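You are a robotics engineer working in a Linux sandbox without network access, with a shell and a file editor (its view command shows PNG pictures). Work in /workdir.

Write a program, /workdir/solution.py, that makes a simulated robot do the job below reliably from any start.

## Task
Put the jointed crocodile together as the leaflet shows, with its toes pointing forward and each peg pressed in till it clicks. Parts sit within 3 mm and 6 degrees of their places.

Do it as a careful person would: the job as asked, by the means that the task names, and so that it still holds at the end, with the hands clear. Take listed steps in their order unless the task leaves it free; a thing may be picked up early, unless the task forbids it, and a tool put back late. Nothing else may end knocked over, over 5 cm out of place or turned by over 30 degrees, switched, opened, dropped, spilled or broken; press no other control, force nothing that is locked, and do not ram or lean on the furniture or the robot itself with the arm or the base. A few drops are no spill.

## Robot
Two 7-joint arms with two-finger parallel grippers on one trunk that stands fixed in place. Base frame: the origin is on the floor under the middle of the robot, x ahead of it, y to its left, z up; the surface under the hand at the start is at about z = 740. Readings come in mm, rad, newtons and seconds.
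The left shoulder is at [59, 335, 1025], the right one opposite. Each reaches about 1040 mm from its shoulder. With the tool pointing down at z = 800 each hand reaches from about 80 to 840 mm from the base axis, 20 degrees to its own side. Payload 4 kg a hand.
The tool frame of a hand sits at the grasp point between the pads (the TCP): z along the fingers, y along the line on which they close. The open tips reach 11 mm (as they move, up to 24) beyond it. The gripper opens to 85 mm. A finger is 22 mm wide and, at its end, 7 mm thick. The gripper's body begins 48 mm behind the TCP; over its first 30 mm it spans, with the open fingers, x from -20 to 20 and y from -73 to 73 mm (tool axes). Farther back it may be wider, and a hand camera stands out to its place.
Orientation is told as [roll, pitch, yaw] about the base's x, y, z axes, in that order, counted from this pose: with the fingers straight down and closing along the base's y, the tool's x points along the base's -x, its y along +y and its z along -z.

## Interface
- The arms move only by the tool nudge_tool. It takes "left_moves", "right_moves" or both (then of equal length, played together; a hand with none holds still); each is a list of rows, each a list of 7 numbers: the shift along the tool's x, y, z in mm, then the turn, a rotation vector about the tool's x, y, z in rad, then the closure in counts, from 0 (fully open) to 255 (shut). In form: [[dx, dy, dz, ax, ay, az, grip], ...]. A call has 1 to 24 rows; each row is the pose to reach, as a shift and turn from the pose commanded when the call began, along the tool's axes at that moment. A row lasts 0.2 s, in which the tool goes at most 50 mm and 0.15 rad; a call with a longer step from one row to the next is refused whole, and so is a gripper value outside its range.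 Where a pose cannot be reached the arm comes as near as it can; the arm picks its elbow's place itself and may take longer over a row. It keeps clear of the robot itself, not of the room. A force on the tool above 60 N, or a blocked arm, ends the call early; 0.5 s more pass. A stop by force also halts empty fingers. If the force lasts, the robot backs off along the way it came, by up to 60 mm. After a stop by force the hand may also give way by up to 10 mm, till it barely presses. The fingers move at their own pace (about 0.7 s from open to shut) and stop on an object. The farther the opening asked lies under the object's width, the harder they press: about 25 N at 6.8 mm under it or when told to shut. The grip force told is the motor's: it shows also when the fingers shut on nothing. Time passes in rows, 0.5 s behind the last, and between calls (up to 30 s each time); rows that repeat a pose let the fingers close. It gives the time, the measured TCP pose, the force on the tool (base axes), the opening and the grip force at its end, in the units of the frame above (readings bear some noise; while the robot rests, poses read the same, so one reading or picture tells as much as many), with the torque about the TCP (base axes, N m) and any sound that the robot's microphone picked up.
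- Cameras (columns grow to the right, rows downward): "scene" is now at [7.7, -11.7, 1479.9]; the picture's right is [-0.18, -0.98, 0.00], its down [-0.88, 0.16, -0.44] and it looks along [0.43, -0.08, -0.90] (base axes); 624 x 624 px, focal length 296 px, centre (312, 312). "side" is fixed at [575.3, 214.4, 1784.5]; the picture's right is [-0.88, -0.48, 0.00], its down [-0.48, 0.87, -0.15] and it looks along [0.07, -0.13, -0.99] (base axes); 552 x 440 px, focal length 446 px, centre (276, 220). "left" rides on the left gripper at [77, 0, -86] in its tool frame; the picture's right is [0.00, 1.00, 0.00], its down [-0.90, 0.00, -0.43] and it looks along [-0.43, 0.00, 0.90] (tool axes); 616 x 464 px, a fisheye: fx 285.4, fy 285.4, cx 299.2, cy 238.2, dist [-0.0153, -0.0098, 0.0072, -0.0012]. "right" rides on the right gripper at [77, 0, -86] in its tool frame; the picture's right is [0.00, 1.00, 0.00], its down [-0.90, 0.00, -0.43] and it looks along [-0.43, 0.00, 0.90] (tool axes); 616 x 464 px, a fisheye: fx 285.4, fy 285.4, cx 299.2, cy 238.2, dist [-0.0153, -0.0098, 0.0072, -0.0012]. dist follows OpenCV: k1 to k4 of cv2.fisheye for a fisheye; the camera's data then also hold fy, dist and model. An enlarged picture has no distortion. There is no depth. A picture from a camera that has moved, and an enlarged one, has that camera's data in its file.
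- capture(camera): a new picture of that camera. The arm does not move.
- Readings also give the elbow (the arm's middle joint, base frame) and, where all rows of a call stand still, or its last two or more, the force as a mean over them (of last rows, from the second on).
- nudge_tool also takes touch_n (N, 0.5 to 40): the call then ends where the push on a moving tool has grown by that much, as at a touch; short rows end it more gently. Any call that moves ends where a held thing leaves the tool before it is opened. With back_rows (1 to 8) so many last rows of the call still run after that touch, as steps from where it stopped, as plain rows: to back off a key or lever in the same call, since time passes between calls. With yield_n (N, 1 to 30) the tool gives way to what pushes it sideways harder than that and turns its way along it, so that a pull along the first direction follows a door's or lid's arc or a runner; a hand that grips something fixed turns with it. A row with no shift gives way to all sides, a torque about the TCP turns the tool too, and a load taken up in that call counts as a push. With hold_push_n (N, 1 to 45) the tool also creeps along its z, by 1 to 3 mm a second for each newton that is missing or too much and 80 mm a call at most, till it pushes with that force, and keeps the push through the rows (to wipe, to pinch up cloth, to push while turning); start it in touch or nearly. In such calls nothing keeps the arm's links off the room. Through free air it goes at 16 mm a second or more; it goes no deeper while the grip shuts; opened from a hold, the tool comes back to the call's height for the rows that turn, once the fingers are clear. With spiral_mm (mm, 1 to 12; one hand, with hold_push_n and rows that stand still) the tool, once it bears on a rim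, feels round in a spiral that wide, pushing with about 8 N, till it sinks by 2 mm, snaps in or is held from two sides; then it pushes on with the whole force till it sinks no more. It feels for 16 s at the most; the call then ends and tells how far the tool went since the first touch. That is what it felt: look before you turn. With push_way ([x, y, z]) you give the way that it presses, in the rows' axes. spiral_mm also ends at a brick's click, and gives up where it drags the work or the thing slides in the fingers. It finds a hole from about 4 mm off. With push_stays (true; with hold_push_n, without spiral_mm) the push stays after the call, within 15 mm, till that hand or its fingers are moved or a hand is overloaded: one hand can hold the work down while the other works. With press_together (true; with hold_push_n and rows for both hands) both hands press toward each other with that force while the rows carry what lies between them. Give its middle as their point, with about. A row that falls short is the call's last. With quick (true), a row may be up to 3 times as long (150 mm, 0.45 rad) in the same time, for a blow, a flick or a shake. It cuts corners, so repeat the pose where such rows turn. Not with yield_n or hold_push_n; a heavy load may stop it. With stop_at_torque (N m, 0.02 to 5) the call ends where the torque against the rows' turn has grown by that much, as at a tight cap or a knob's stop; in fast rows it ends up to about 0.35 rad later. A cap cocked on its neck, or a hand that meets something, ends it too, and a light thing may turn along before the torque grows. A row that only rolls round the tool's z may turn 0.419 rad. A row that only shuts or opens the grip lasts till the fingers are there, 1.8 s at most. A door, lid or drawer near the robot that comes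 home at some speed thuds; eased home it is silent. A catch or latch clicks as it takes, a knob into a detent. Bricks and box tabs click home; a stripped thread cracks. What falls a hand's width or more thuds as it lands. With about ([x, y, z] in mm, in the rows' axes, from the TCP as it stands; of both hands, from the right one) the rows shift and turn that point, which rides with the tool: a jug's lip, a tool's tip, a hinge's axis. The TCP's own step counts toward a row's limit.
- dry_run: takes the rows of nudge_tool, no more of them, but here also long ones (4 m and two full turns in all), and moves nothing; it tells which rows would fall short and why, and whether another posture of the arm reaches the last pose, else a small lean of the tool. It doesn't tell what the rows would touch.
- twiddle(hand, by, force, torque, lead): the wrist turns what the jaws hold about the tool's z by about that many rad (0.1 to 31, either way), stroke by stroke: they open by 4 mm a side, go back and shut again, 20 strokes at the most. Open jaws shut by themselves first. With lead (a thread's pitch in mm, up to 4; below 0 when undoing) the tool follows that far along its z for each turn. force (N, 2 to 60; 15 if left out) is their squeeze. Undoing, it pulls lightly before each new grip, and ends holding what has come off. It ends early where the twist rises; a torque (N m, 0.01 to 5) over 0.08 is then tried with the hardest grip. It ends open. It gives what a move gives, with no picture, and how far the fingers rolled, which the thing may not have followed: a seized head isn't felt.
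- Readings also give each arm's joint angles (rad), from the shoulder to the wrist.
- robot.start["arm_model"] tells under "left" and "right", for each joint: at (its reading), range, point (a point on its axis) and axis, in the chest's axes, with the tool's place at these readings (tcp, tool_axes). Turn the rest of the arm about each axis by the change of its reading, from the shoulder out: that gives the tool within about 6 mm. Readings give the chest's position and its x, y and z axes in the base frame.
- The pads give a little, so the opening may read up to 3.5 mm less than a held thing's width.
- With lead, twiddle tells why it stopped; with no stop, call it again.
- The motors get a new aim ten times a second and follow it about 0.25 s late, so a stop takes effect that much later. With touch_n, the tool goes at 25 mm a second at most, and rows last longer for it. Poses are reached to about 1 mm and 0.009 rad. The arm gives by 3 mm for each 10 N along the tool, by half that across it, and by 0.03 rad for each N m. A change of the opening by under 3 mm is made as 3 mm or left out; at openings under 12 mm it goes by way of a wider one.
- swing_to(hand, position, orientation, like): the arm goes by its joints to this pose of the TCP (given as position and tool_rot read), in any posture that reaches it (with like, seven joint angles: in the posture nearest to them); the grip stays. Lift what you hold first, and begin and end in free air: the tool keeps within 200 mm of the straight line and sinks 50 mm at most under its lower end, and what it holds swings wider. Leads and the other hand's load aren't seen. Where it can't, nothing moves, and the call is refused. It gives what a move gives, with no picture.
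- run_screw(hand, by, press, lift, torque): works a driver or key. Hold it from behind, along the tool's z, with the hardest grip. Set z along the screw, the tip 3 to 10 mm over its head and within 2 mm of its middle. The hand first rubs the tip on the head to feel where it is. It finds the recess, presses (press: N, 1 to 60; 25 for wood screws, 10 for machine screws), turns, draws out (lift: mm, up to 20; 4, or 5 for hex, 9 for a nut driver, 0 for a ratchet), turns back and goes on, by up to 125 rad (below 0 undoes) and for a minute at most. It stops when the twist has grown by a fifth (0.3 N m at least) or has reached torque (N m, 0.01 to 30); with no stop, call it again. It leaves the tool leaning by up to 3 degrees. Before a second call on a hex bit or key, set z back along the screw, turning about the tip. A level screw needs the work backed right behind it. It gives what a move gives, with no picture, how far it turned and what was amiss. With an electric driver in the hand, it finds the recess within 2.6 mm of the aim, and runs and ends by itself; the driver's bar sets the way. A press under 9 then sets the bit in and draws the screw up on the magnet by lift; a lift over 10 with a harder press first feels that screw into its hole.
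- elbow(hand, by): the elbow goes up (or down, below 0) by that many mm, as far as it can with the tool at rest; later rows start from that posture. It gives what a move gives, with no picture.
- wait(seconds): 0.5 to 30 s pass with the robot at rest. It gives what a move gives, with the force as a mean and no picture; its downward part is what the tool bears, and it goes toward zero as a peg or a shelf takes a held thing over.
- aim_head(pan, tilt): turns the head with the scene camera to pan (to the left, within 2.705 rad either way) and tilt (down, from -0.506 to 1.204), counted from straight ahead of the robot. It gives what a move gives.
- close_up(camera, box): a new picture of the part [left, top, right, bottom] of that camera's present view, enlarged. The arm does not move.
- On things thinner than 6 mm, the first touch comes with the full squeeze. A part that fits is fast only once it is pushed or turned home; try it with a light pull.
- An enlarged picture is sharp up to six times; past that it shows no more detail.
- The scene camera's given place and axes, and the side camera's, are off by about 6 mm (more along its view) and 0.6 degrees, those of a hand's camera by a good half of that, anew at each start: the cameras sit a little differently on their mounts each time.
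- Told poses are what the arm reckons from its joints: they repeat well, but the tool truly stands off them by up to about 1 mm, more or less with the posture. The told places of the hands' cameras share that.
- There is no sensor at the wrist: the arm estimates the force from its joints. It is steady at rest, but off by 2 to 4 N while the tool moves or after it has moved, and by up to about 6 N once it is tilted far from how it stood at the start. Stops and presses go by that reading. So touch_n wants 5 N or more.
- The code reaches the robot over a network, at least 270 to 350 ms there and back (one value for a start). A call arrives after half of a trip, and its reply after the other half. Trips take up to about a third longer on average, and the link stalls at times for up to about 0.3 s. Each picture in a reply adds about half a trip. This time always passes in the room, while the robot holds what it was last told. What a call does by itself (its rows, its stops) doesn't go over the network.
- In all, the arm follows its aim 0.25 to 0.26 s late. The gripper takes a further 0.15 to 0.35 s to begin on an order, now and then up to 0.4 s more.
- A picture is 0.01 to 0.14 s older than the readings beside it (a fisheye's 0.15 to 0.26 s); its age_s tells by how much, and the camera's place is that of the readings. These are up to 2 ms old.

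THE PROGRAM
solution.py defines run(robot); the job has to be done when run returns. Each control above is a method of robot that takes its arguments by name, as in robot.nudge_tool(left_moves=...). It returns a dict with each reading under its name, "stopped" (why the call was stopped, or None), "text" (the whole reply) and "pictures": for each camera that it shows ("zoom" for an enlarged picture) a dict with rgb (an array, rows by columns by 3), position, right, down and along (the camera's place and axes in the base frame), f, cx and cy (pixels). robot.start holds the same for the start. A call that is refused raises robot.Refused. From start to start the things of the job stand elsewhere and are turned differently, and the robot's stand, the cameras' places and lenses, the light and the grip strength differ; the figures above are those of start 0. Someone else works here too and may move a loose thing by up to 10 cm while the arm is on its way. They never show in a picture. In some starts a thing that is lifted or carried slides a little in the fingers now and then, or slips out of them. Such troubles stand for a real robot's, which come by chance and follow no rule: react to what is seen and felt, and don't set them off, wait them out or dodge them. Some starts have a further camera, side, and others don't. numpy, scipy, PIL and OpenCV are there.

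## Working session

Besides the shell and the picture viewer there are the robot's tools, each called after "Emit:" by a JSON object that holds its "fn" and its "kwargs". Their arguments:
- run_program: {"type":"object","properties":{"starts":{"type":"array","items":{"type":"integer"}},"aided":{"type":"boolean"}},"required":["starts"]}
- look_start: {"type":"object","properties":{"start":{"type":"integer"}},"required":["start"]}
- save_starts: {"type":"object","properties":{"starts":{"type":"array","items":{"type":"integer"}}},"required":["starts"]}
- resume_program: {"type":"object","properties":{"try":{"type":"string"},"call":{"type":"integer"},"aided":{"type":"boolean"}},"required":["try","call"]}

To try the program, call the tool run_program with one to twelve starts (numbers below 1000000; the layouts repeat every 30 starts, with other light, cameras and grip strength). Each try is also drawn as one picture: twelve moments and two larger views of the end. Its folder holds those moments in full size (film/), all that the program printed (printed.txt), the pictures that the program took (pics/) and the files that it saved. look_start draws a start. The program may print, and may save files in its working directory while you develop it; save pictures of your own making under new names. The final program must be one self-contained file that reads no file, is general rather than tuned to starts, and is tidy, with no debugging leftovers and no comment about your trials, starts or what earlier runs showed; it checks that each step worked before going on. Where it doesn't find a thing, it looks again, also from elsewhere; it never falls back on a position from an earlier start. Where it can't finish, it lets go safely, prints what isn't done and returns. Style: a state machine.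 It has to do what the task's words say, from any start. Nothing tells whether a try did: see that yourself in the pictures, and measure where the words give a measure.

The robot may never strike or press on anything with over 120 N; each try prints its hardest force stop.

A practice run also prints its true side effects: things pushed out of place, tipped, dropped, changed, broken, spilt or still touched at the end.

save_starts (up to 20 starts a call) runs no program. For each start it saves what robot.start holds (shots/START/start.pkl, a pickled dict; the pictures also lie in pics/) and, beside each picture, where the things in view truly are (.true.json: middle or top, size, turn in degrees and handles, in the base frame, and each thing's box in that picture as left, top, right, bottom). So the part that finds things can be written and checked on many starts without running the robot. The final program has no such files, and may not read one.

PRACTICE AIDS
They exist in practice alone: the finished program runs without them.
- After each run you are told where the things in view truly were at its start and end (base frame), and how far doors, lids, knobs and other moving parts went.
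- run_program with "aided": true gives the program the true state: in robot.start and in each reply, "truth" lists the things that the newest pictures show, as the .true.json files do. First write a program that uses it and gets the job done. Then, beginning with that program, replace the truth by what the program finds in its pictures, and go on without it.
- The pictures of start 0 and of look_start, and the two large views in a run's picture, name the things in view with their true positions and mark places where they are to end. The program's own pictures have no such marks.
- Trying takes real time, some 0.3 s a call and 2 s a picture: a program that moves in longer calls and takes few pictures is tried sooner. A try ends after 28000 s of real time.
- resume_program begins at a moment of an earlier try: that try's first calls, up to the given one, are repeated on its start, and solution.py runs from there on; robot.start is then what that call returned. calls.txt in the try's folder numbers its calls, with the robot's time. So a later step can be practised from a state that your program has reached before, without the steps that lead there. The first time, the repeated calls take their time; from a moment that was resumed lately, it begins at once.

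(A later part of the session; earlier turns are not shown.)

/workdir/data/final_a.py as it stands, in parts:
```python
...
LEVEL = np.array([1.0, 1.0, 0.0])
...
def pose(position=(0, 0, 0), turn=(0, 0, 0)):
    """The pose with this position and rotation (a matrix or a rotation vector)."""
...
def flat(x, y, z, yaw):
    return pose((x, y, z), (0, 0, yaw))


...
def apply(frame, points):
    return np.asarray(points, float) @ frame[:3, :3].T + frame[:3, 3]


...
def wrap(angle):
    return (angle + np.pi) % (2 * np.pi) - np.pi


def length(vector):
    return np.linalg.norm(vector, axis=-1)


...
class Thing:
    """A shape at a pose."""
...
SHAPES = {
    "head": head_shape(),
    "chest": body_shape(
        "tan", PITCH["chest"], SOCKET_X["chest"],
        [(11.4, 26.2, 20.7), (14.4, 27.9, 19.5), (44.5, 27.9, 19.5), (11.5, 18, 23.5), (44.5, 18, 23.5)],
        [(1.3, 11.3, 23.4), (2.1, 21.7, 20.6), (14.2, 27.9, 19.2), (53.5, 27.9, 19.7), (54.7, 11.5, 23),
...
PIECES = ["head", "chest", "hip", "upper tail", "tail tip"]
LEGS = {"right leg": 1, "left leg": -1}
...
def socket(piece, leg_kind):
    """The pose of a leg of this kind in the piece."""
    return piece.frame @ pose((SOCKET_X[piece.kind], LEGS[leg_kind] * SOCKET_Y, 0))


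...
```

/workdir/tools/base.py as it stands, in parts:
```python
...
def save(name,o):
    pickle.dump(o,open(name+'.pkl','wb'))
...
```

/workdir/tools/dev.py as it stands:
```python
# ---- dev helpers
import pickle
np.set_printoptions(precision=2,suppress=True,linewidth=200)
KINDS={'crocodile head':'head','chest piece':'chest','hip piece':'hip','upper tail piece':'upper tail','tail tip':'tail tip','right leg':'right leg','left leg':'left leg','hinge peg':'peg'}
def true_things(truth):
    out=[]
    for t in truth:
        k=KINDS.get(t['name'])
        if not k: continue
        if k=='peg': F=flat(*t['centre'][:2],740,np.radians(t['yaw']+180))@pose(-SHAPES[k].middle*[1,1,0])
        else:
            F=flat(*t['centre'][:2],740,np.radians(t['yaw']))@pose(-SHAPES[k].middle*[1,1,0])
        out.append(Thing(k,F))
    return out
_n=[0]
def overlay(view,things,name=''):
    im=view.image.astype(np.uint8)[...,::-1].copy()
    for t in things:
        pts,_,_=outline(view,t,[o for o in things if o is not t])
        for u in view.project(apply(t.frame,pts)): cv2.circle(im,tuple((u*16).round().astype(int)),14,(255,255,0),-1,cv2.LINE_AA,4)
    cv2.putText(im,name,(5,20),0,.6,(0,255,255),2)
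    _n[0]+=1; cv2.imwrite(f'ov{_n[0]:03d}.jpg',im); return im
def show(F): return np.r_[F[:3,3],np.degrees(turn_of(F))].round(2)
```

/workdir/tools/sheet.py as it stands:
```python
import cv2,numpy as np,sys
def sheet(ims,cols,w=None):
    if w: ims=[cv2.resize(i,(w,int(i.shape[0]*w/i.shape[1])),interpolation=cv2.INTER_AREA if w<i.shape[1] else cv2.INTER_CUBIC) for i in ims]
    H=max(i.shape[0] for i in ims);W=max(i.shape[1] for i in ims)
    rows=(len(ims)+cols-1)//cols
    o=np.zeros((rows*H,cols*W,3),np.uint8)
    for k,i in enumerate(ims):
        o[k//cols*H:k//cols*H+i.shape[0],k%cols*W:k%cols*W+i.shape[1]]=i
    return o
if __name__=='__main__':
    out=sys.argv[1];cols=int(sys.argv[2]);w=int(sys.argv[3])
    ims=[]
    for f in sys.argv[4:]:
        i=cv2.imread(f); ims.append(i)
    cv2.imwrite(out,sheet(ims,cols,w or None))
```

Emit:
{"fn": "run_program", "kwargs": {"starts": [301,334,366,398,429,460,491,524,563,597,603,649]}}

```text
start 301: the program ran to its end; ended at 1129 s after 618 calls; force stops 0; side effects: none; picture: runs/032_start301/film.png
truly, at the start (base frame, mm): crocodile head middle [712.0, 133.0, 752.0], turned -151.0 degrees; chest piece middle [566.0, 0.0, 752.0], turned -72.0 degrees; hip piece middle [517.0, 96.0, 752.0], turned 57.0 degrees; upper tail piece middle [648.0, 264.0, 752.0], turned 120.0 degrees; tail tip middle [387.0, 13.0, 752.0], turned -155.0 degrees; right leg middle [738.0, 351.0, 750.0], turned 68.0 degrees; left leg middle [639.0, -155.0, 750.0], turned -153.0 degrees; right leg middle [329.0, -63.0, 750.0], turned -120.0 degrees; left leg middle [802.0, 83.0, 750.0], turned -167.0 degrees; hinge peg middle [780.0, -28.0, 746.0], turned 157.0 degrees; hinge peg middle [708.0, -110.0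, 746.0], turned 154.0 degrees; hinge peg middle [571.0, -180.0, 746.0], turned -6.0 degrees; hinge peg middle [660.0, -69.0, 746.0], turned 109.0 degrees; jointed crocodile leaflet middle [921.0, -202.0, 873.0], turned -138.0 degrees
truly, at the end (base frame, mm): crocodile head middle [578.0, -106.0, 752.0], turned 97.0 degrees; chest piece middle [568.0, -36.0, 752.0], turned 98.0 degrees; hip piece middle [561.0, 19.0, 752.0], turned 98.0 degrees; upper tail piece middle [554.0, 71.0, 752.0], turned 97.0 degrees; tail tip middle [546.0, 137.0, 752.0], turned 97.0 degrees; right leg middle [516.0, 10.0, 750.0], turned 96.0 degrees; left leg middle [613.0, -31.0, 750.0], turned 97.0 degrees; right leg middle [523.0, -43.0, 750.0], turned 99.0 degrees; left leg middle [607.0, 20.0, 750.0], turned 97.0 degrees; hinge peg middle [551.0, 96.0, 760.0], turned 89.0 degrees; hinge peg middle [557.0, 47.0, 760.0], turned -82.0 degrees; hinge peg middle [565.0, -8.0, 760.0], turned -76.0 degrees; hinge peg middle [572.0, -63.0, 760.0], turned -80.0 degrees
The crocodile is put together.

start 334: the program ran to its end; ended at 1319 s after 675 calls; force stops 0; side effects: none; picture: runs/032_start334/film.png
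truly, at the start (base frame, mm): crocodile head middle [758.0, 58.0, 752.0], turned -106.0 degrees; chest piece middle [687.0, -205.0, 752.0], turned -19.0 degrees; hip piece middle [507.0, -17.0, 752.0], turned -136.0 degrees; upper tail piece middle [700.0, 183.0, 752.0], turned 25.0 degrees; tail tip middle [335.0, -76.0, 752.0], turned 23.0 degrees; right leg middle [596.0, 62.0, 750.0], turned -56.0 degrees; left leg middle [523.0, -165.0, 750.0], turned 176.0 degrees; right leg middle [644.0, 18.0, 750.0], turned -46.0 degrees; left leg middle [732.0, -80.0, 750.0], turned -62.0 degrees; hinge peg middle [554.0, 138.0, 746.0], turned -137.0 degrees; hinge peg middle [466.0, -121.0, 746.0], turned 119.0 degrees; hinge peg middle [631.0, -57.0, 746.0], turned 139.0 degrees; hinge peg middle [600.0, -88.0, 746.0], turned 33.0 degrees
truly, at the end (base frame, mm): crocodile head middle [608.0, 41.0, 752.0], turned -143.0 degrees; chest piece middle [552.0, -1.0, 752.0], turned -143.0 degrees; hip piece middle [508.0, -36.0, 752.0], turned -141.0 degrees; upper tail piece middle [467.0, -69.0, 752.0], turned -143.0 degrees; tail tip middle [414.0, -109.0, 752.0], turned -142.0 degrees; right leg middle [540.0, -68.0, 750.0], turned -142.0 degrees; left leg middle [524.0, 34.0, 750.0], turned -141.0 degrees; right leg middle [579.0, -38.0, 750.0], turned -144.0 degrees; left leg middle [483.0, 2.0, 750.0], turned -140.0 degrees; hinge peg middle [487.0, -54.0, 760.0], turned 39.0 degrees; hinge peg middle [530.0, -18.0, 760.0], turned -146.0 degrees; hinge peg middle [574.0, 16.0, 760.0], turned -148.0 degrees; hinge peg middle [447.0, -84.0, 760.0], turned -152.0 degrees
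MAKE_ROOM: the right leg has slipped out of the fingers
PIN: the peg has slipped out of the fingers
ADD_LEG: the right leg doesn't sit right in its socket
The crocodile is put together.

start 366: the program ran to its end; ended at 1135 s after 640 calls; force stops 0; side effects: none; picture: runs/032_start366/film.png
truly, at the start (base frame, mm): crocodile head middle [437.0, 84.0, 752.0], turned 168.0 degrees; chest piece middle [528.0, -26.0, 752.0], turned -171.0 degrees; hip piece middle [593.0, -153.0, 752.0], turned -21.0 degrees; upper tail piece middle [750.0, 320.0, 752.0], turned -87.0 degrees; tail tip middle [342.0, 32.0, 752.0], turned 133.0 degrees; right leg middle [685.0, 119.0, 750.0], turned -61.0 degrees; left leg middle [586.0, 77.0, 750.0], turned -21.0 degrees; right leg middle [734.0, 23.0, 750.0], turned -157.0 degrees; left leg middle [776.0, 165.0, 750.0], turned -137.0 degrees; hinge peg middle [767.0, -62.0, 746.0], turned -105.0 degrees; hinge peg middle [625.0, 183.0, 746.0], turned 46.0 degrees; hinge peg middle [505.0, 170.0, 746.0], turned -105.0 degrees; hinge peg middle [674.0, -283.0, 746.0], turned -100.0 degrees
truly, at the end (base frame, mm): crocodile head middle [630.0, -5.0, 752.0], turned 173.0 degrees; chest piece middle [560.0, 4.0, 752.0], turned 172.0 degrees; hip piece middle [504.0, 11.0, 752.0], turned 173.0 degrees; upper tail piece middle [452.0, 18.0, 752.0], turned 172.0 degrees; tail tip middle [386.0, 27.0, 752.0], turned 172.0 degrees; right leg middle [554.0, -40.0, 750.0], turned 171.0 degrees; left leg middle [567.0, 48.0, 750.0], turned 171.0 degrees; right leg middle [503.0, -35.0, 750.0], turned 173.0 degrees; left leg middle [514.0, 55.0, 750.0], turned 174.0 degrees; hinge peg middle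 [427.0, 22.0, 760.0], turned -160.0 degrees; hinge peg middle [532.0, 8.0, 760.0], turned 167.0 degrees; hinge peg middle [587.0, 0.0, 760.0], turned 170.0 degrees; hinge peg middle [476.0, 14.0, 760.0], turned 177.0 degrees
The crocodile is put together.

start 398: the program ran to its end; ended at 1779 s after 890 calls; force stops 0; side effects: none; picture: runs/032_start398/film.png
truly, at the start (base frame, mm): crocodile head middle [819.0, 206.0, 752.0], turned -81.0 degrees; chest piece middle [469.0, 148.0, 752.0], turned -1.0 degrees; hip piece middle [705.0, 115.0, 752.0], turned -158.0 degrees; upper tail piece middle [676.0, 231.0, 752.0], turned 5.0 degrees; tail tip middle [376.0, 65.0, 752.0], turned -177.0 degrees; right leg middle [603.0, 161.0, 750.0], turned -78.0 degrees; left leg middle [559.0, -190.0, 750.0], turned -63.0 degrees; right leg middle [449.0, 21.0, 750.0], turned -46.0 degrees; left leg middle [539.0, -67.0, 750.0], turned -119.0 degrees; hinge peg middle [508.0, 62.0, 746.0], turned 63.0 degrees; hinge peg middle [665.0, 12.0, 746.0], turned -29.0 degrees; hinge peg middle [461.0, -130.0, 746.0], turned -76.0 degrees; hinge peg middle [584.0, 3.0, 746.0], turned 176.0 degrees; jointed crocodile leaflet middle [895.0, -115.0, 873.0], turned -141.0 degrees
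truly, at the end (base frame, mm): crocodile head middle [477.0, 150.0, 752.0], turned -67.0 degrees; chest piece middle [504.0, 85.0, 752.0], turned -68.0 degrees; hip piece middle [525.0, 33.0, 752.0], turned -67.0 degrees; upper tail piece middle [546.0, -16.0, 752.0], turned -66.0 degrees; tail tip middle [573.0, -76.0, 752.0], turned -67.0 degrees; right leg middle [565.0, 54.0, 750.0], turned -68.0 degrees; left leg middle [482.0, 18.0, 750.0], turned -66.0 degrees; right leg middle [546.0, 103.0, 750.0], turned -68.0 degrees; left leg middle [462.0, 68.0, 750.0], turned -67.0 degrees; hinge peg middle [515.0, 59.0, 760.0], turned 138.0 degrees; hinge peg middle [536.0, 7.0, 760.0], turned 112.0 degrees; hinge peg middle [557.0, -38.0, 760.0], turned 141.0 degrees; hinge peg middle [493.0, 110.0, 760.0], turned 167.0 degrees
FETCH: the head has slipped out of the fingers
PICK: the peg isn't where it was
MAKE_ROOM: the left arm fell short
The crocodile is put together.

start 429: the program ran to its end; ended at 1466 s after 781 calls; force stops 0; side effects: none; picture: runs/032_start429/film.png
truly, at the start (base frame, mm): crocodile head middle [583.0, -136.0, 752.0], turned 99.0 degrees; chest piece middle [477.0, -7.0, 752.0], turned 63.0 degrees; hip piece middle [705.0, -91.0, 752.0], turned 131.0 degrees; upper tail piece middle [770.0, 195.0, 752.0], turned 32.0 degrees; tail tip middle [375.0, -110.0, 752.0], turned -86.0 degrees; right leg middle [701.0, 50.0, 750.0], turned -87.0 degrees; left leg middle [643.0, 177.0, 750.0], turned 133.0 degrees; right leg middle [525.0, -224.0, 750.0], turned 35.0 degrees; left leg middle [784.0, -45.0, 750.0], turned 81.0 degrees; hinge peg middle [531.0, -310.0, 746.0], turned 49.0 degrees; hinge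 peg middle [649.0, -201.0, 746.0], turned -9.0 degrees; hinge peg middle [614.0, -262.0, 746.0], turned -26.0 degrees; hinge peg middle [392.0, 37.0, 746.0], turned -148.0 degrees; jointed crocodile leaflet middle [843.0, -298.0, 873.0], turned -147.0 degrees
truly, at the end (base frame, mm): crocodile head middle [612.0, 33.0, 752.0], turned -157.0 degrees; chest piece middle [548.0, 5.0, 752.0], turned -156.0 degrees; hip piece middle [497.0, -17.0, 752.0], turned -158.0 degrees; upper tail piece middle [448.0, -36.0, 752.0], turned -157.0 degrees; tail tip middle [387.0, -62.0, 752.0], turned -158.0 degrees; right leg middle [567.0, -36.0, 750.0], turned -156.0 degrees; left leg middle [529.0, 46.0, 750.0], turned -154.0 degrees; right leg middle [517.0, -58.0, 750.0], turned -160.0 degrees; left leg middle [483.0, 27.0, 750.0], turned -157.0 degrees; hinge peg middle [425.0, -46.0, 760.0], turned -132.0 degrees; hinge peg middle [522.0, -6.0, 760.0], turned -162.0 degrees; hinge peg middle [471.0, -27.0, 760.0], turned 157.0 degrees; hinge peg middle [573.0, 17.0, 760.0], turned -154.0 degrees
PICK: the chest has slipped out of the fingers
PICK: the left leg has slipped out of the fingers
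ADD_LEG: the left leg has slid in the fingers
The crocodile is put together.

start 460: the program ran to its end; ended at 1328 s after 717 calls; force stops 0; side effects: none; picture: runs/032_start460/film.png
truly, at the start (base frame, mm): crocodile head middle [567.0, -112.0, 752.0], turned -169.0 degrees; chest piece middle [365.0, -36.0, 752.0], turned 104.0 degrees; hip piece middle [555.0, 167.0, 752.0], turned 88.0 degrees; upper tail piece middle [732.0, 213.0, 752.0], turned -110.0 degrees; tail tip middle [617.0, 58.0, 752.0], turned -15.0 degrees; right leg middle [818.0, 110.0, 750.0], turned 172.0 degrees; left leg middle [693.0, -45.0, 750.0], turned 41.0 degrees; right leg middle [909.0, 73.0, 750.0], turned 115.0 degrees; left leg middle [823.0, -2.0, 750.0], turned 136.0 degrees; hinge peg middle [675.0, -222.0, 746.0], turned 168.0 degrees; hinge peg middle [426.0, -110.0, 746.0], turned 92.0 degrees; hinge peg middle [718.0, 15.0, 746.0], turned -101.0 degrees; hinge peg middle [619.0, -318.0, 746.0], turned 59.0 degrees
truly, at the end (base frame, mm): crocodile head middle [628.0, 7.0, 752.0], turned -173.0 degrees; chest piece middle [559.0, -3.0, 752.0], turned -172.0 degrees; hip piece middle [503.0, -10.0, 752.0], turned -172.0 degrees; upper tail piece middle [451.0, -17.0, 752.0], turned -172.0 degrees; tail tip middle [386.0, -26.0, 752.0], turned -173.0 degrees; right leg middle [514.0, -54.0, 750.0], turned -173.0 degrees; left leg middle [553.0, 42.0, 750.0], turned -172.0 degrees; right leg middle [566.0, -48.0, 750.0], turned -172.0 degrees; left leg middle [502.0, 36.0, 750.0], turned -171.0 degrees; hinge peg middle [426.0, -21.0, 760.0], turned -147.0 degrees; hinge peg middle [531.0, -7.0, 760.0], turned -164.0 degrees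; hinge peg middle [476.0, -14.0, 760.0], turned 166.0 degrees; hinge peg middle [586.0, 1.0, 760.0], turned -168.0 degrees
CALIBRATE: the left camera's views of the tail tip don't agree
The crocodile is put together.

start 491: the program ran to its end; ended at 1422 s after 785 calls; force stops 0; side effects: none; picture: runs/032_start491/film.png
truly, at the start (base frame, mm): crocodile head middle [634.0, 216.0, 752.0], turned -100.0 degrees; chest piece middle [616.0, 2.0, 752.0], turned 92.0 degrees; hip piece middle [549.0, 123.0, 752.0], turned -92.0 degrees; upper tail piece middle [480.0, 237.0, 752.0], turned -9.0 degrees; tail tip middle [412.0, -44.0, 752.0], turned -50.0 degrees; right leg middle [755.0, 59.0, 750.0], turned -41.0 degrees; left leg middle [684.0, -130.0, 750.0], turned -135.0 degrees; right leg middle [479.0, 66.0, 750.0], turned -144.0 degrees; left leg middle [861.0, 75.0, 750.0], turned -135.0 degrees; hinge peg middle [614.0, -143.0, 746.0], turned -93.0 degrees; hinge peg middle [509.0, -145.0, 746.0], turned -160.0 degrees; hinge peg middle [444.0, 6.0, 746.0], turned -168.0 degrees; hinge peg middle [394.0, 134.0, 746.0], turned -112.0 degrees
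truly, at the end (base frame, mm): crocodile head middle [562.0, -107.0, 752.0], turned 97.0 degrees; chest piece middle [552.0, -37.0, 752.0], turned 98.0 degrees; hip piece middle [546.0, 18.0, 752.0], turned 97.0 degrees; upper tail piece middle [540.0, 71.0, 752.0], turned 96.0 degrees; tail tip middle [532.0, 137.0, 752.0], turned 97.0 degrees; right leg middle [501.0, 8.0, 750.0], turned 98.0 degrees; left leg middle [597.0, -31.0, 750.0], turned 100.0 degrees; right leg middle [508.0, -44.0, 750.0], turned 98.0 degrees; left leg middle [592.0, 19.0, 750.0], turned 98.0 degrees; hinge peg middle [537.0, 96.0, 760.0], turned -90.0 degrees; hinge peg middle [549.0, -10.0, 760.0], turned -83.0 degrees; hinge peg middle [556.0, -65.0, 760.0], turned 92.0 degrees; hinge peg middle [543.0, 46.0, 760.0], turned 91.0 degrees
JOIN: the tail tip's hole isn't over the one below
PIN: the peg has slipped out of the fingers
ADD_LEG: the left leg has slipped out of the fingers
The crocodile is put together.

start 524: the program ran to its end; ended at 1374 s after 735 calls; force stops 0; side effects: none; picture: runs/032_start524/film.png
truly, at the start (base frame, mm): crocodile head middle [719.0, -40.0, 752.0], turned 1.0 degrees; chest piece middle [431.0, 79.0, 752.0], turned -27.0 degrees; hip piece middle [562.0, 170.0, 752.0], turned -173.0 degrees; upper tail piece middle [804.0, 42.0, 752.0], turned -173.0 degrees; tail tip middle [615.0, -101.0, 752.0], turned 148.0 degrees; right leg middle [539.0, -18.0, 750.0], turned 13.0 degrees; left leg middle [661.0, 220.0, 750.0], turned -176.0 degrees; right leg middle [583.0, -268.0, 750.0], turned -18.0 degrees; left leg middle [658.0, 89.0, 750.0], turned 119.0 degrees; hinge peg middle [456.0, -20.0, 746.0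], turned -19.0 degrees; hinge peg middle [557.0, 65.0, 746.0], turned 154.0 degrees; hinge peg middle [566.0, -184.0, 746.0], turned -108.0 degrees; hinge peg middle [666.0, -215.0, 746.0], turned 29.0 degrees
truly, at the end (base frame, mm): crocodile head middle [632.0, 6.0, 752.0], turned -173.0 degrees; chest piece middle [562.0, -3.0, 752.0], turned -173.0 degrees; hip piece middle [507.0, -10.0, 752.0], turned -173.0 degrees; upper tail piece middle [455.0, -16.0, 752.0], turned -173.0 degrees; tail tip middle [389.0, -24.0, 752.0], turned -174.0 degrees; right leg middle [568.0, -47.0, 750.0], turned -174.0 degrees; left leg middle [557.0, 42.0, 750.0], turned -172.0 degrees; right leg middle [518.0, -54.0, 750.0], turned -172.0 degrees; left leg middle [506.0, 36.0, 750.0], turned -172.0 degrees; hinge peg middle [535.0, -6.0, 760.0], turned -134.0 degrees; hinge peg middle [590.0, 1.0, 760.0], turned -179.0 degrees; hinge peg middle [479.0, -13.0, 760.0], turned -144.0 degrees; hinge peg middle [430.0, -20.0, 760.0], turned -170.0 degrees
The crocodile is put together.

start 563: the program ran to its end; ended at 1125 s after 593 calls; force stops 0; side effects: none; picture: runs/032_start563/film.png
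truly, at the start (base frame, mm): crocodile head middle [575.0, 141.0, 752.0], turned -103.0 degrees; chest piece middle [472.0, 47.0, 752.0], turned -123.0 degrees; hip piece middle [467.0, 167.0, 752.0], turned 42.0 degrees; upper tail piece middle [671.0, 351.0, 752.0], turned -20.0 degrees; tail tip middle [366.0, -20.0, 752.0], turned -41.0 degrees; right leg middle [669.0, 213.0, 750.0], turned -142.0 degrees; left leg middle [701.0, -101.0, 750.0], turned 140.0 degrees; right leg middle [614.0, -44.0, 750.0], turned -101.0 degrees; left leg middle [568.0, -125.0, 750.0], turned -165.0 degrees; hinge peg middle [537.0, -179.0, 746.0], turned 130.0 degrees; hinge peg middle [442.0, -73.0, 746.0], turned 6.0 degrees; hinge peg middle [308.0, -57.0, 746.0], turned -158.0 degrees; hinge peg middle [596.0, -253.0, 746.0], turned 164.0 degrees
truly, at the end (base frame, mm): crocodile head middle [580.0, 65.0, 752.0], turned -157.0 degrees; chest piece middle [515.0, 37.0, 752.0], turned -156.0 degrees; hip piece middle [464.0, 15.0, 752.0], turned -157.0 degrees; upper tail piece middle [415.0, -6.0, 752.0], turned -156.0 degrees; tail tip middle [355.0, -32.0, 752.0], turned -157.0 degrees; right leg middle [534.0, -4.0, 750.0], turned -156.0 degrees; left leg middle [450.0, 59.0, 750.0], turned -155.0 degrees; right leg middle [486.0, -25.0, 750.0], turned -157.0 degrees; left leg middle [498.0, 79.0, 750.0], turned -156.0 degrees; hinge peg middle [438.0, 4.0, 760.0], turned -157.0 degrees; hinge peg middle [490.0, 26.0, 760.0], turned -152.0 degrees; hinge peg middle [540.0, 48.0, 760.0], turned -162.0 degrees; hinge peg middle [392.0, -16.0, 760.0], turned -133.0 degrees
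PICK: the hip isn't where it was
The crocodile is put together.

start 597: the program ran to its end; ended at 1282 s after 688 calls; force stops 0; side effects: none; picture: runs/032_start597/film.png
truly, at the start (base frame, mm): crocodile head middle [639.0, 119.0, 752.0], turned -46.0 degrees; chest piece middle [498.0, 88.0, 752.0], turned -140.0 degrees; hip piece middle [455.0, -13.0, 752.0], turned 121.0 degrees; upper tail piece middle [603.0, 240.0, 752.0], turned -116.0 degrees; tail tip middle [352.0, 21.0, 752.0], turned -110.0 degrees; right leg middle [722.0, 43.0, 750.0], turned -143.0 degrees; left leg middle [687.0, -23.0, 750.0], turned 57.0 degrees; right leg middle [643.0, -100.0, 750.0], turned -136.0 degrees; left leg middle [559.0, -201.0, 750.0], turned -180.0 degrees; hinge peg middle [381.0, 151.0, 746.0], turned -175.0 degrees; hinge peg middle [572.0, -109.0, 746.0], turned 70.0 degrees; hinge peg middle [523.0, -130.0, 746.0], turned -12.0 degrees; hinge peg middle [604.0, 2.0, 746.0], turned -73.0 degrees
truly, at the end (base frame, mm): crocodile head middle [503.0, 153.0, 752.0], turned -82.0 degrees; chest piece middle [513.0, 83.0, 752.0], turned -82.0 degrees; hip piece middle [520.0, 28.0, 752.0], turned -83.0 degrees; upper tail piece middle [527.0, -24.0, 752.0], turned -82.0 degrees; tail tip middle [537.0, -89.0, 752.0], turned -82.0 degrees; right leg middle [565.0, 38.0, 750.0], turned -83.0 degrees; left leg middle [468.0, 78.0, 750.0], turned -81.0 degrees; right leg middle [557.0, 89.0, 750.0], turned -84.0 degrees; left leg middle [475.0, 27.0, 750.0], turned -82.0 degrees; hinge peg middle [531.0, -49.0, 760.0], turned 94.0 degrees; hinge peg middle [516.0, 56.0, 760.0], turned -77.0 degrees; hinge peg middle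 [524.0, 1.0, 760.0], turned -77.0 degrees; hinge peg middle [509.0, 111.0, 760.0], turned -74.0 degrees
JOIN: the upper tail's hole isn't over the one below
The crocodile is put together.

start 603: the program ran to its end; ended at 1410 s after 727 calls; force stops 0; side effects: none; picture: runs/032_start603/film.png
truly, at the start (base frame, mm): crocodile head middle [731.0, 171.0, 752.0], turned 174.0 degrees; chest piece middle [476.0, 89.0, 752.0], turned 76.0 degrees; hip piece middle [721.0, 22.0, 752.0], turned -10.0 degrees; upper tail piece middle [761.0, 403.0, 752.0], turned 108.0 degrees; tail tip middle [612.0, 295.0, 752.0], turned 115.0 degrees; right leg middle [716.0, 312.0, 750.0], turned -47.0 degrees; left leg middle [782.0, -61.0, 750.0], turned 126.0 degrees; right leg middle [950.0, 239.0, 750.0], turned -111.0 degrees; left leg middle [621.0, 57.0, 750.0], turned 124.0 degrees; hinge peg middle [408.0, 31.0, 746.0], turned 38.0 degrees; hinge peg middle [604.0, -78.0, 746.0], turned -44.0 degrees; hinge peg middle [669.0, -229.0, 746.0], turned 116.0 degrees; hinge peg middle [566.0, 132.0, 746.0], turned -14.0 degrees
truly, at the end (base frame, mm): crocodile head middle [498.0, 161.0, 752.0], turned -52.0 degrees; chest piece middle [541.0, 106.0, 752.0], turned -53.0 degrees; hip piece middle [575.0, 61.0, 752.0], turned -52.0 degrees; upper tail piece middle [607.0, 19.0, 752.0], turned -53.0 degrees; tail tip middle [648.0, -33.0, 752.0], turned -52.0 degrees; right leg middle [578.0, 132.0, 750.0], turned -55.0 degrees; left leg middle [538.0, 36.0, 750.0], turned -51.0 degrees; right leg middle [609.0, 92.0, 750.0], turned -52.0 degrees; left leg middle [505.0, 79.0, 750.0], turned -53.0 degrees; hinge peg middle [525.0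, 128.0, 760.0], turned 129.0 degrees; hinge peg middle [623.0, 0.0, 760.0], turned -52.0 degrees; hinge peg middle [593.0, 39.0, 760.0], turned -48.0 degrees; hinge peg middle [558.0, 83.0, 760.0], turned 120.0 degrees
PICK: the right leg isn't where it was
The crocodile is put together.

start 649: the program ran to its end; ended at 1192 s after 613 calls; force stops 0; side effects: none; picture: runs/032_start649/film.png
truly, at the start (base frame, mm): crocodile head middle [550.0, 185.0, 752.0], turned 167.0 degrees; chest piece middle [320.0, -32.0, 752.0], turned -50.0 degrees; hip piece middle [557.0, -40.0, 752.0], turned 122.0 degrees; upper tail piece middle [300.0, 87.0, 752.0], turned 68.0 degrees; tail tip middle [422.0, -107.0, 752.0], turned 62.0 degrees; right leg middle [382.0, 197.0, 750.0], turned 152.0 degrees; left leg middle [520.0, -143.0, 750.0], turned -64.0 degrees; right leg middle [402.0, 67.0, 750.0], turned 27.0 degrees; left leg middle [496.0, 68.0, 750.0], turned -80.0 degrees; hinge peg middle [567.0, 96.0, 746.0], turned -167.0 degrees; hinge peg middle [443.0, -201.0, 746.0], turned 23.0 degrees; hinge peg middle [303.0, -236.0, 746.0], turned 165.0 degrees; hinge peg middle [381.0, -191.0, 746.0], turned 9.0 degrees; jointed crocodile leaflet middle [732.0, -33.0, 873.0], turned -92.0 degrees; top frame middle [599.0, 515.0, 747.0], turned -87.0 degrees
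truly, at the end (base frame, mm): crocodile head middle [412.0, 103.0, 752.0], turned -112.0 degrees; chest piece middle [386.0, 38.0, 752.0], turned -112.0 degrees; hip piece middle [366.0, -15.0, 752.0], turned -110.0 degrees; upper tail piece middle [347.0, -64.0, 752.0], turned -111.0 degrees; tail tip middle [323.0, -125.0, 752.0], turned -111.0 degrees; right leg middle [428.0, 21.0, 750.0], turned -112.0 degrees; left leg middle [345.0, 56.0, 750.0], turned -113.0 degrees; right leg middle [410.0, -27.0, 750.0], turned -111.0 degrees; left leg middle [324.0, 5.0, 750.0], turned -110.0 degrees; hinge peg middle [338.0, -87.0, 760.0], turned 93.0 degrees; hinge peg middle [396.0, 63.0, 760.0], turned -112.0 degrees; hinge peg middle [356.0, -41.0, 760.0], turned 73.0 degrees; hinge peg middle [375.0, 12.0, 760.0], turned -118.0 degrees; pierced panel middle [531.0, 660.0, 797.0], turned -90.0 degrees; top frame middle [599.0, 515.0, 747.0], turned -87.0 degrees; pierced panel middle [583.0, 660.0, 797.0], turned -90.0 degrees
The crocodile is put together.
```

```bash
cd /workdir; cmp solution.py data/final_a.py && cmp solution.py runs/032_start301/solution.py && echo same file
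cat > tools/judge.py <<'E'
exec(open('/workdir/tools/lib.py').read())
# true end poses of run 032: head, chest, hip, upper tail, tail tip | right, left, right, left leg | pegs (all at z = 760)
D={301:"578 -106 97 568 -36 98 561 19 98 554 71 97 546 137 97|516 10 96 613 -31 97 523 -43 99 607 20 97|551 96 557 47 565 -8 572 -63",
334:"608 41 -143 552 -1 -143 508 -36 -141 467 -69 -143 414 -109 -142|540 -68 -142 524 34 -141 579 -38 -144 483 2 -140|487 -54 530 -18 574 16 447 -84",
366:"630 -5 173 560 4 172 504 11 173 452 18 172 386 27 172|554 -40 171 567 48 171 503 -35 173 514 55 174|427 22 532 8 587 0 476 14",
398:"477 150 -67 504 85 -68 525 33 -67 546 -16 -66 573 -76 -67|565 54 -68 482 18 -66 546 103 -68 462 68 -67|515 59 536 7 557 -38 493 110",
429:"612 33 -157 548 5 -156 497 -17 -158 448 -36 -157 387 -62 -158|567 -36 -156 529 46 -154 517 -58 -160 483 27 -157|425 -46 522 -6 471 -27 573 17",
460:"628 7 -173 559 -3 -172 503 -10 -172 451 -17 -172 386 -26 -173|514 -54 -173 553 42 -172 566 -48 -172 502 36 -171|426 -21 531 -7 476 -14 586 1",
491:"562 -107 97 552 -37 98 546 18 97 540 71 96 532 137 97|501 8 98 597 -31 100 508 -44 98 592 19 98|537 96 549 -10 556 -65 543 46",
524:"632 6 -173 562 -3 -173 507 -10 -173 455 -16 -173 389 -24 -174|568 -47 -174 557 42 -172 518 -54 -172 506 36 -172|535 -6 590 1 479 -13 430 -20",
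563:"580 65 -157 515 37 -156 464 15 -157 415 -6 -156 355 -32 -157|534 -4 -156 450 59 -155 486 -25 -157 498 79 -156|438 4 490 26 540 48 392 -16",
597:"503 153 -82 513 83 -82 520 28 -83 527 -24 -82 537 -89 -82|565 38 -83 468 78 -81 557 89 -84 475 27 -82|531 -49 516 56 524 1 509 111",
603:"498 161 -52 541 106 -53 575 61 -52 607 19 -53 648 -33 -52|578 132 -55 538 36 -51 609 92 -52 505 79 -53|525 128 623 0 593 39 558 83",
649:"412 103 -112 386 38 -112 366 -15 -110 347 -64 -111 323 -125 -111|428 21 -112 345 56 -113 410 -27 -111 324 5 -110|338 -87 396 63 356 -41 375 12"}
P=[Thing(k,pose((x,0,0))) for k,x in zip(PIECES,(0,0,56,112,162))]
for n,s in D.items():
    a,b,c=(np.array(t.split(),float) for t in s.split('|')); a=a.reshape(5,3); b=b.reshape(4,3); c=c.reshape(4,2)
    def errs(F):
        e=[length(apply(F,p.middle)[:2]-r[:2]) for p,r in zip(P,a)]
        l=[min(length(apply(F@socket(p,k),SHAPES[k].middle)[:2]-r[:2]) for p in P[1:3]) for k,r in zip(list(LEGS)*2,b)]
        g=[min(length(apply(F@p.frame,(0,0,0))[:2]-r) for p in P[1:]) for r in c]
        return np.array(e+l+g)
    F0=lambda v: flat(v[0],v[1],0,np.radians(v[2]))@pose(-SHAPES['head'].middle*LEVEL)
    v=least_squares(lambda v: errs(F0(v)),a[0]).x
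    ang=np.abs(np.degrees(wrap(np.radians(np.r_[a[:,2],b[:,2]]-a[0,2])))).max()
    span=[errs(F0(a[0]+[0,0,d])).max() for d in(-.5,-.25,0,.25,.5)]
    print(n,f'best-fit layout: worst {errs(F0(v)).max():.1f} mm | from the head as told: {span[2]:.1f} mm (rounding allows {min(span):.1f}..{max(span):.1f}) | worst turn {ang:.0f} deg')
E
python3 tools/judge.py; python3 tools/sheet.py view/a.png 1 1500 runs/032_start334/film.png
```

```text
same file
301 best-fit layout: worst 1.2 mm | from the head as told: 2.5 mm (rounding allows 1.5..4.3) | worst turn 2 deg
334 best-fit layout: worst 1.4 mm | from the head as told: 3.2 mm (rounding allows 2.3..5.2) | worst turn 3 deg
366 best-fit layout: worst 1.4 mm | from the head as told: 2.1 mm (rounding allows 1.5..4.2) | worst turn 2 deg
398 best-fit layout: worst 1.3 mm | from the head as told: 1.9 mm (rounding allows 1.6..2.9) | worst turn 1 deg
429 best-fit layout: worst 1.8 mm | from the head as told: 2.3 mm (rounding allows 2.2..2.9) | worst turn 3 deg
460 best-fit layout: worst 1.0 mm | from the head as told: 3.5 mm (rounding allows 2.3..5.6) | worst turn 2 deg
491 best-fit layout: worst 1.2 mm | from the head as told: 1.6 mm (rounding allows 1.5..2.7) | worst turn 3 deg
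524 best-fit layout: worst 1.3 mm | from the head as told: 2.2 mm (rounding allows 1.9..3.1) | worst turn 1 deg
563 best-fit layout: worst 1.2 mm | from the head as told: 1.5 mm (rounding allows 1.1..3.6) | worst turn 2 deg
597 best-fit layout: worst 1.0 mm | from the head as told: 1.7 mm (rounding allows 1.6..2.6) | worst turn 2 deg
603 best-fit layout: worst 1.3 mm | from the head as told: 1.7 mm (rounding allows 1.6..3.4) | worst turn 3 deg
649 best-fit layout: worst 2.1 mm | from the head as told: 3.0 mm (rounding allows 2.2..5.1) | worst turn 2 deg
```

View /workdir/view/a.png

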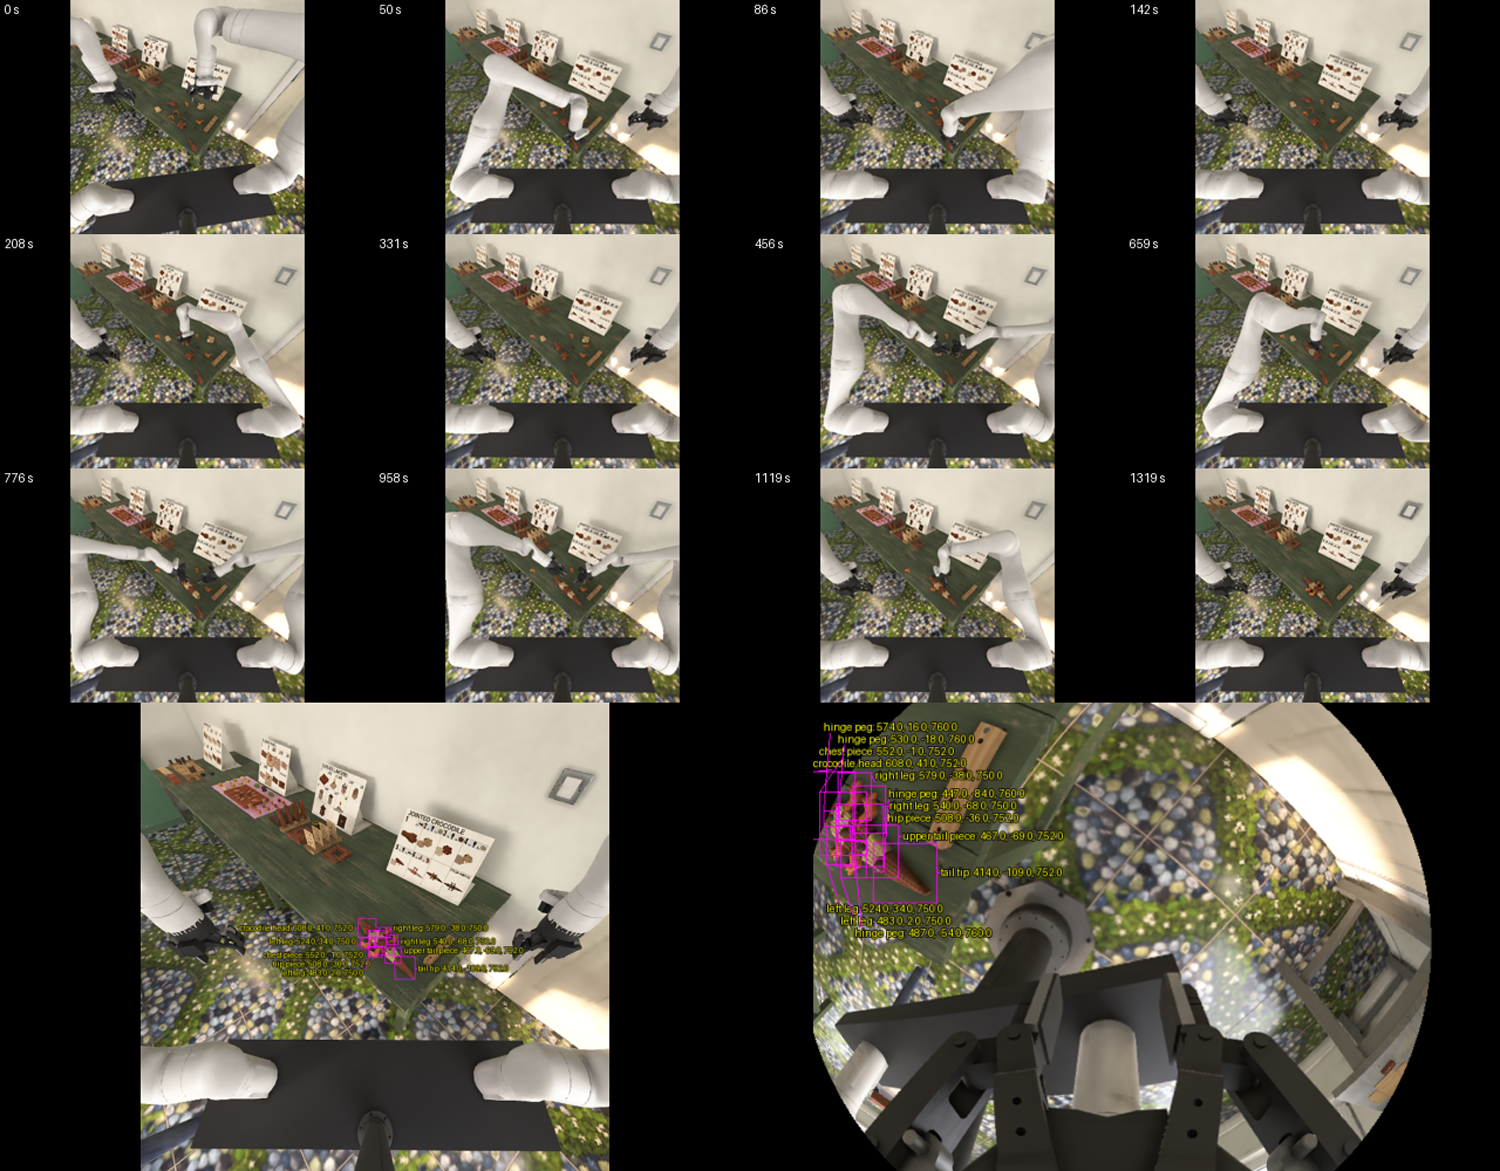

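```bash
cd /workdir && cmp solution.py data/final_a.py && cmp solution.py runs/032_start301/solution.py && wc -l solution.py && python3 -m py_compile solution.py && echo ok; grep -nE "open\(|imwrite|pickle|truth|\.save\(|np\.load|TODO|DEBUG|debug" solution.py | head -20; ls runs | tail -15; cat tools/judge.py
```

```text
2115 solution.py
ok
031_start49
031_start55
031_start58
032_start301
032_start334
032_start366
032_start398
032_start429
032_start460
032_start491
032_start524
032_start563
032_start597
032_start603
032_start649
exec(open('/workdir/tools/lib.py').read())
# true end poses of run 032: head, chest, hip, upper tail, tail tip | right, left, right, left leg | pegs (all at z = 760)
D={301:"578 -106 97 568 -36 98 561 19 98 554 71 97 546 137 97|516 10 96 613 -31 97 523 -43 99 607 20 97|551 96 557 47 565 -8 572 -63",
334:"608 41 -143 552 -1 -143 508 -36 -141 467 -69 -143 414 -109 -142|540 -68 -142 524 34 -141 579 -38 -144 483 2 -140|487 -54 530 -18 574 16 447 -84",
366:"630 -5 173 560 4 172 504 11 173 452 18 172 386 27 172|554 -40 171 567 48 171 503 -35 173 514 55 174|427 22 532 8 587 0 476 14",
398:"477 150 -67 504 85 -68 525 33 -67 546 -16 -66 573 -76 -67|565 54 -68 482 18 -66 546 103 -68 462 68 -67|515 59 536 7 557 -38 493 110",
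429:"612 33 -157 548 5 -156 497 -17 -158 448 -36 -157 387 -62 -158|567 -36 -156 529 46 -154 517 -58 -160 483 27 -157|425 -46 522 -6 471 -27 573 17",
460:"628 7 -173 559 -3 -172 503 -10 -172 451 -17 -172 386 -26 -173|514 -54 -173 553 42 -172 566 -48 -172 502 36 -171|426 -21 531 -7 476 -14 586 1",
491:"562 -107 97 552 -37 98 546 18 97 540 71 96 532 137 97|501 8 98 597 -31 100 508 -44 98 592 19 98|537 96 549 -10 556 -65 543 46",
524:"632 6 -173 562 -3 -173 507 -10 -173 455 -16 -173 389 -24 -174|568 -47 -174 557 42 -172 518 -54 -172 506 36 -172|535 -6 590 1 479 -13 430 -20",
563:"580 65 -157 515 37 -156 464 15 -157 415 -6 -156 355 -32 -157|534 -4 -156 450 59 -155 486 -25 -157 498 79 -156|438 4 490 26 540 48 392 -16",
597:"503 153 -82 513 83 -82 520 28 -83 527 -24 -82 537 -89 -82|565 38 -83 468 78 -81 557 89 -84 475 27 -82|531 -49 516 56 524 1 509 111",
603:"498 161 -52 541 106 -53 575 61 -52 607 19 -53 648 -33 -52|578 132 -55 538 36 -51 609 92 -52 505 79 -53|525 128 623 0 593 39 558 83",
649:"412 103 -112 386 38 -112 366 -15 -110 347 -64 -111 323 -125 -111|428 21 -112 345 56 -113 410 -27 -111 324 5 -110|338 -87 396 63 356 -41 375 12"}
P=[Thing(k,pose((x,0,0))) for k,x in zip(PIECES,(0,0,56,112,162))]
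for n,s in D.items():
    a,b,c=(np.array(t.split(),float) for t in s.split('|')); a=a.reshape(5,3); b=b.reshape(4,3); c=c.reshape(4,2)
    def errs(F):
        e=[length(apply(F,p.middle)[:2]-r[:2]) for p,r in zip(P,a)]
        l=[min(length(apply(F@socket(p,k),SHAPES[k].middle)[:2]-r[:2]) for p in P[1:3]) for k,r in zip(list(LEGS)*2,b)]
        g=[min(length(apply(F@p.frame,(0,0,0))[:2]-r) for p in P[1:]) for r in c]
        return np.array(e+l+g)
    F0=lambda v: flat(v[0],v[1],0,np.radians(v[2]))@pose(-SHAPES['head'].middle*LEVEL)
    v=least_squares(lambda v: errs(F0(v)),a[0]).x
    ang=np.abs(np.degrees(wrap(np.radians(np.r_[a[:,2],b[:,2]]-a[0,2])))).max()
    span=[errs(F0(a[0]+[0,0,d])).max() for d in(-.5,-.25,0,.25,.5)]
    print(n,f'best-fit layout: worst {errs(F0(v)).max():.1f} mm | from the head as told: {span[2]:.1f} mm (rounding allows {min(span):.1f}..{max(span):.1f}) | worst turn {ang:.0f} deg')
```

```bash
cd /workdir && ls runs/032_start334/pics | tail -12; ls runs/032_start334/film; tail -25 runs/032_start334/printed.txt; python3 tools/judge.py; for d in runs/032_*; do echo $d $(tail -1 $d/printed.txt); done
```

```text
730_zoom.json
730_zoom.png
731_zoom.json
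731_zoom.png
732_zoom.json
732_zoom.png
733_zoom.json
733_zoom.png
734_zoom.json
734_zoom.png
736_zoom.json
736_zoom.png
00_0s.png
01_50s.png
02_86s.png
03_142s.png
04_208s.png
05_331s.png
06_456s.png
07_659s.png
08_776s.png
09_958s.png
10_1119s.png
11_1319s.png
MAKE_ROOM: the right leg has slipped out of the fingers
PIN: the peg has slipped out of the fingers
ADD_LEG: the right leg doesn't sit right in its socket
The crocodile is put together.
301 best-fit layout: worst 1.2 mm | from the head as told: 2.5 mm (rounding allows 1.5..4.3) | worst turn 2 deg
334 best-fit layout: worst 1.4 mm | from the head as told: 3.2 mm (rounding allows 2.3..5.2) | worst turn 3 deg
366 best-fit layout: worst 1.4 mm | from the head as told: 2.1 mm (rounding allows 1.5..4.2) | worst turn 2 deg
398 best-fit layout: worst 1.3 mm | from the head as told: 1.9 mm (rounding allows 1.6..2.9) | worst turn 1 deg
429 best-fit layout: worst 1.8 mm | from the head as told: 2.3 mm (rounding allows 2.2..2.9) | worst turn 3 deg
460 best-fit layout: worst 1.0 mm | from the head as told: 3.5 mm (rounding allows 2.3..5.6) | worst turn 2 deg
491 best-fit layout: worst 1.2 mm | from the head as told: 1.6 mm (rounding allows 1.5..2.7) | worst turn 3 deg
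524 best-fit layout: worst 1.3 mm | from the head as told: 2.2 mm (rounding allows 1.9..3.1) | worst turn 1 deg
563 best-fit layout: worst 1.2 mm | from the head as told: 1.5 mm (rounding allows 1.1..3.6) | worst turn 2 deg
597 best-fit layout: worst 1.0 mm | from the head as told: 1.7 mm (rounding allows 1.6..2.6) | worst turn 2 deg
603 best-fit layout: worst 1.3 mm | from the head as told: 1.7 mm (rounding allows 1.6..3.4) | worst turn 3 deg
649 best-fit layout: worst 2.1 mm | from the head as told: 3.0 mm (rounding allows 2.2..5.1) | worst turn 2 deg
runs/032_start301 The crocodile is put together.
runs/032_start334 The crocodile is put together.
runs/032_start366 The crocodile is put together.
runs/032_start398 The crocodile is put together.
runs/032_start429 The crocodile is put together.
runs/032_start460 The crocodile is put together.
runs/032_start491 The crocodile is put together.
runs/032_start524 The crocodile is put together.
runs/032_start563 The crocodile is put together.
runs/032_start597 The crocodile is put together.
runs/032_start603 The crocodile is put together.
runs/032_start649 The crocodile is put together.
```

```bash
cd /workdir && python3 - <<'E'
from PIL import Image, ImageDraw
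import glob,os
ds=sorted(glob.glob('runs/032_*'))
W=440
sheet=Image.new('RGB',(4*W,3*W))
for i,d in enumerate(ds):
    p=sorted(glob.glob(d+'/pics/*_zoom.png'),key=lambda s:int(os.path.basename(s).split('_')[0]))[-1]
    im=Image.open(p).convert('RGB'); im.thumbnail((W,W))
    ImageDraw.Draw(im).text((4,4),d[-3:]+' '+os.path.basename(p),fill=(255,255,0))
    sheet.paste(im,((i%4)*W,(i//4)*W))
sheet.save('view/final_ends.png')
E
```

```text
(no output)
```

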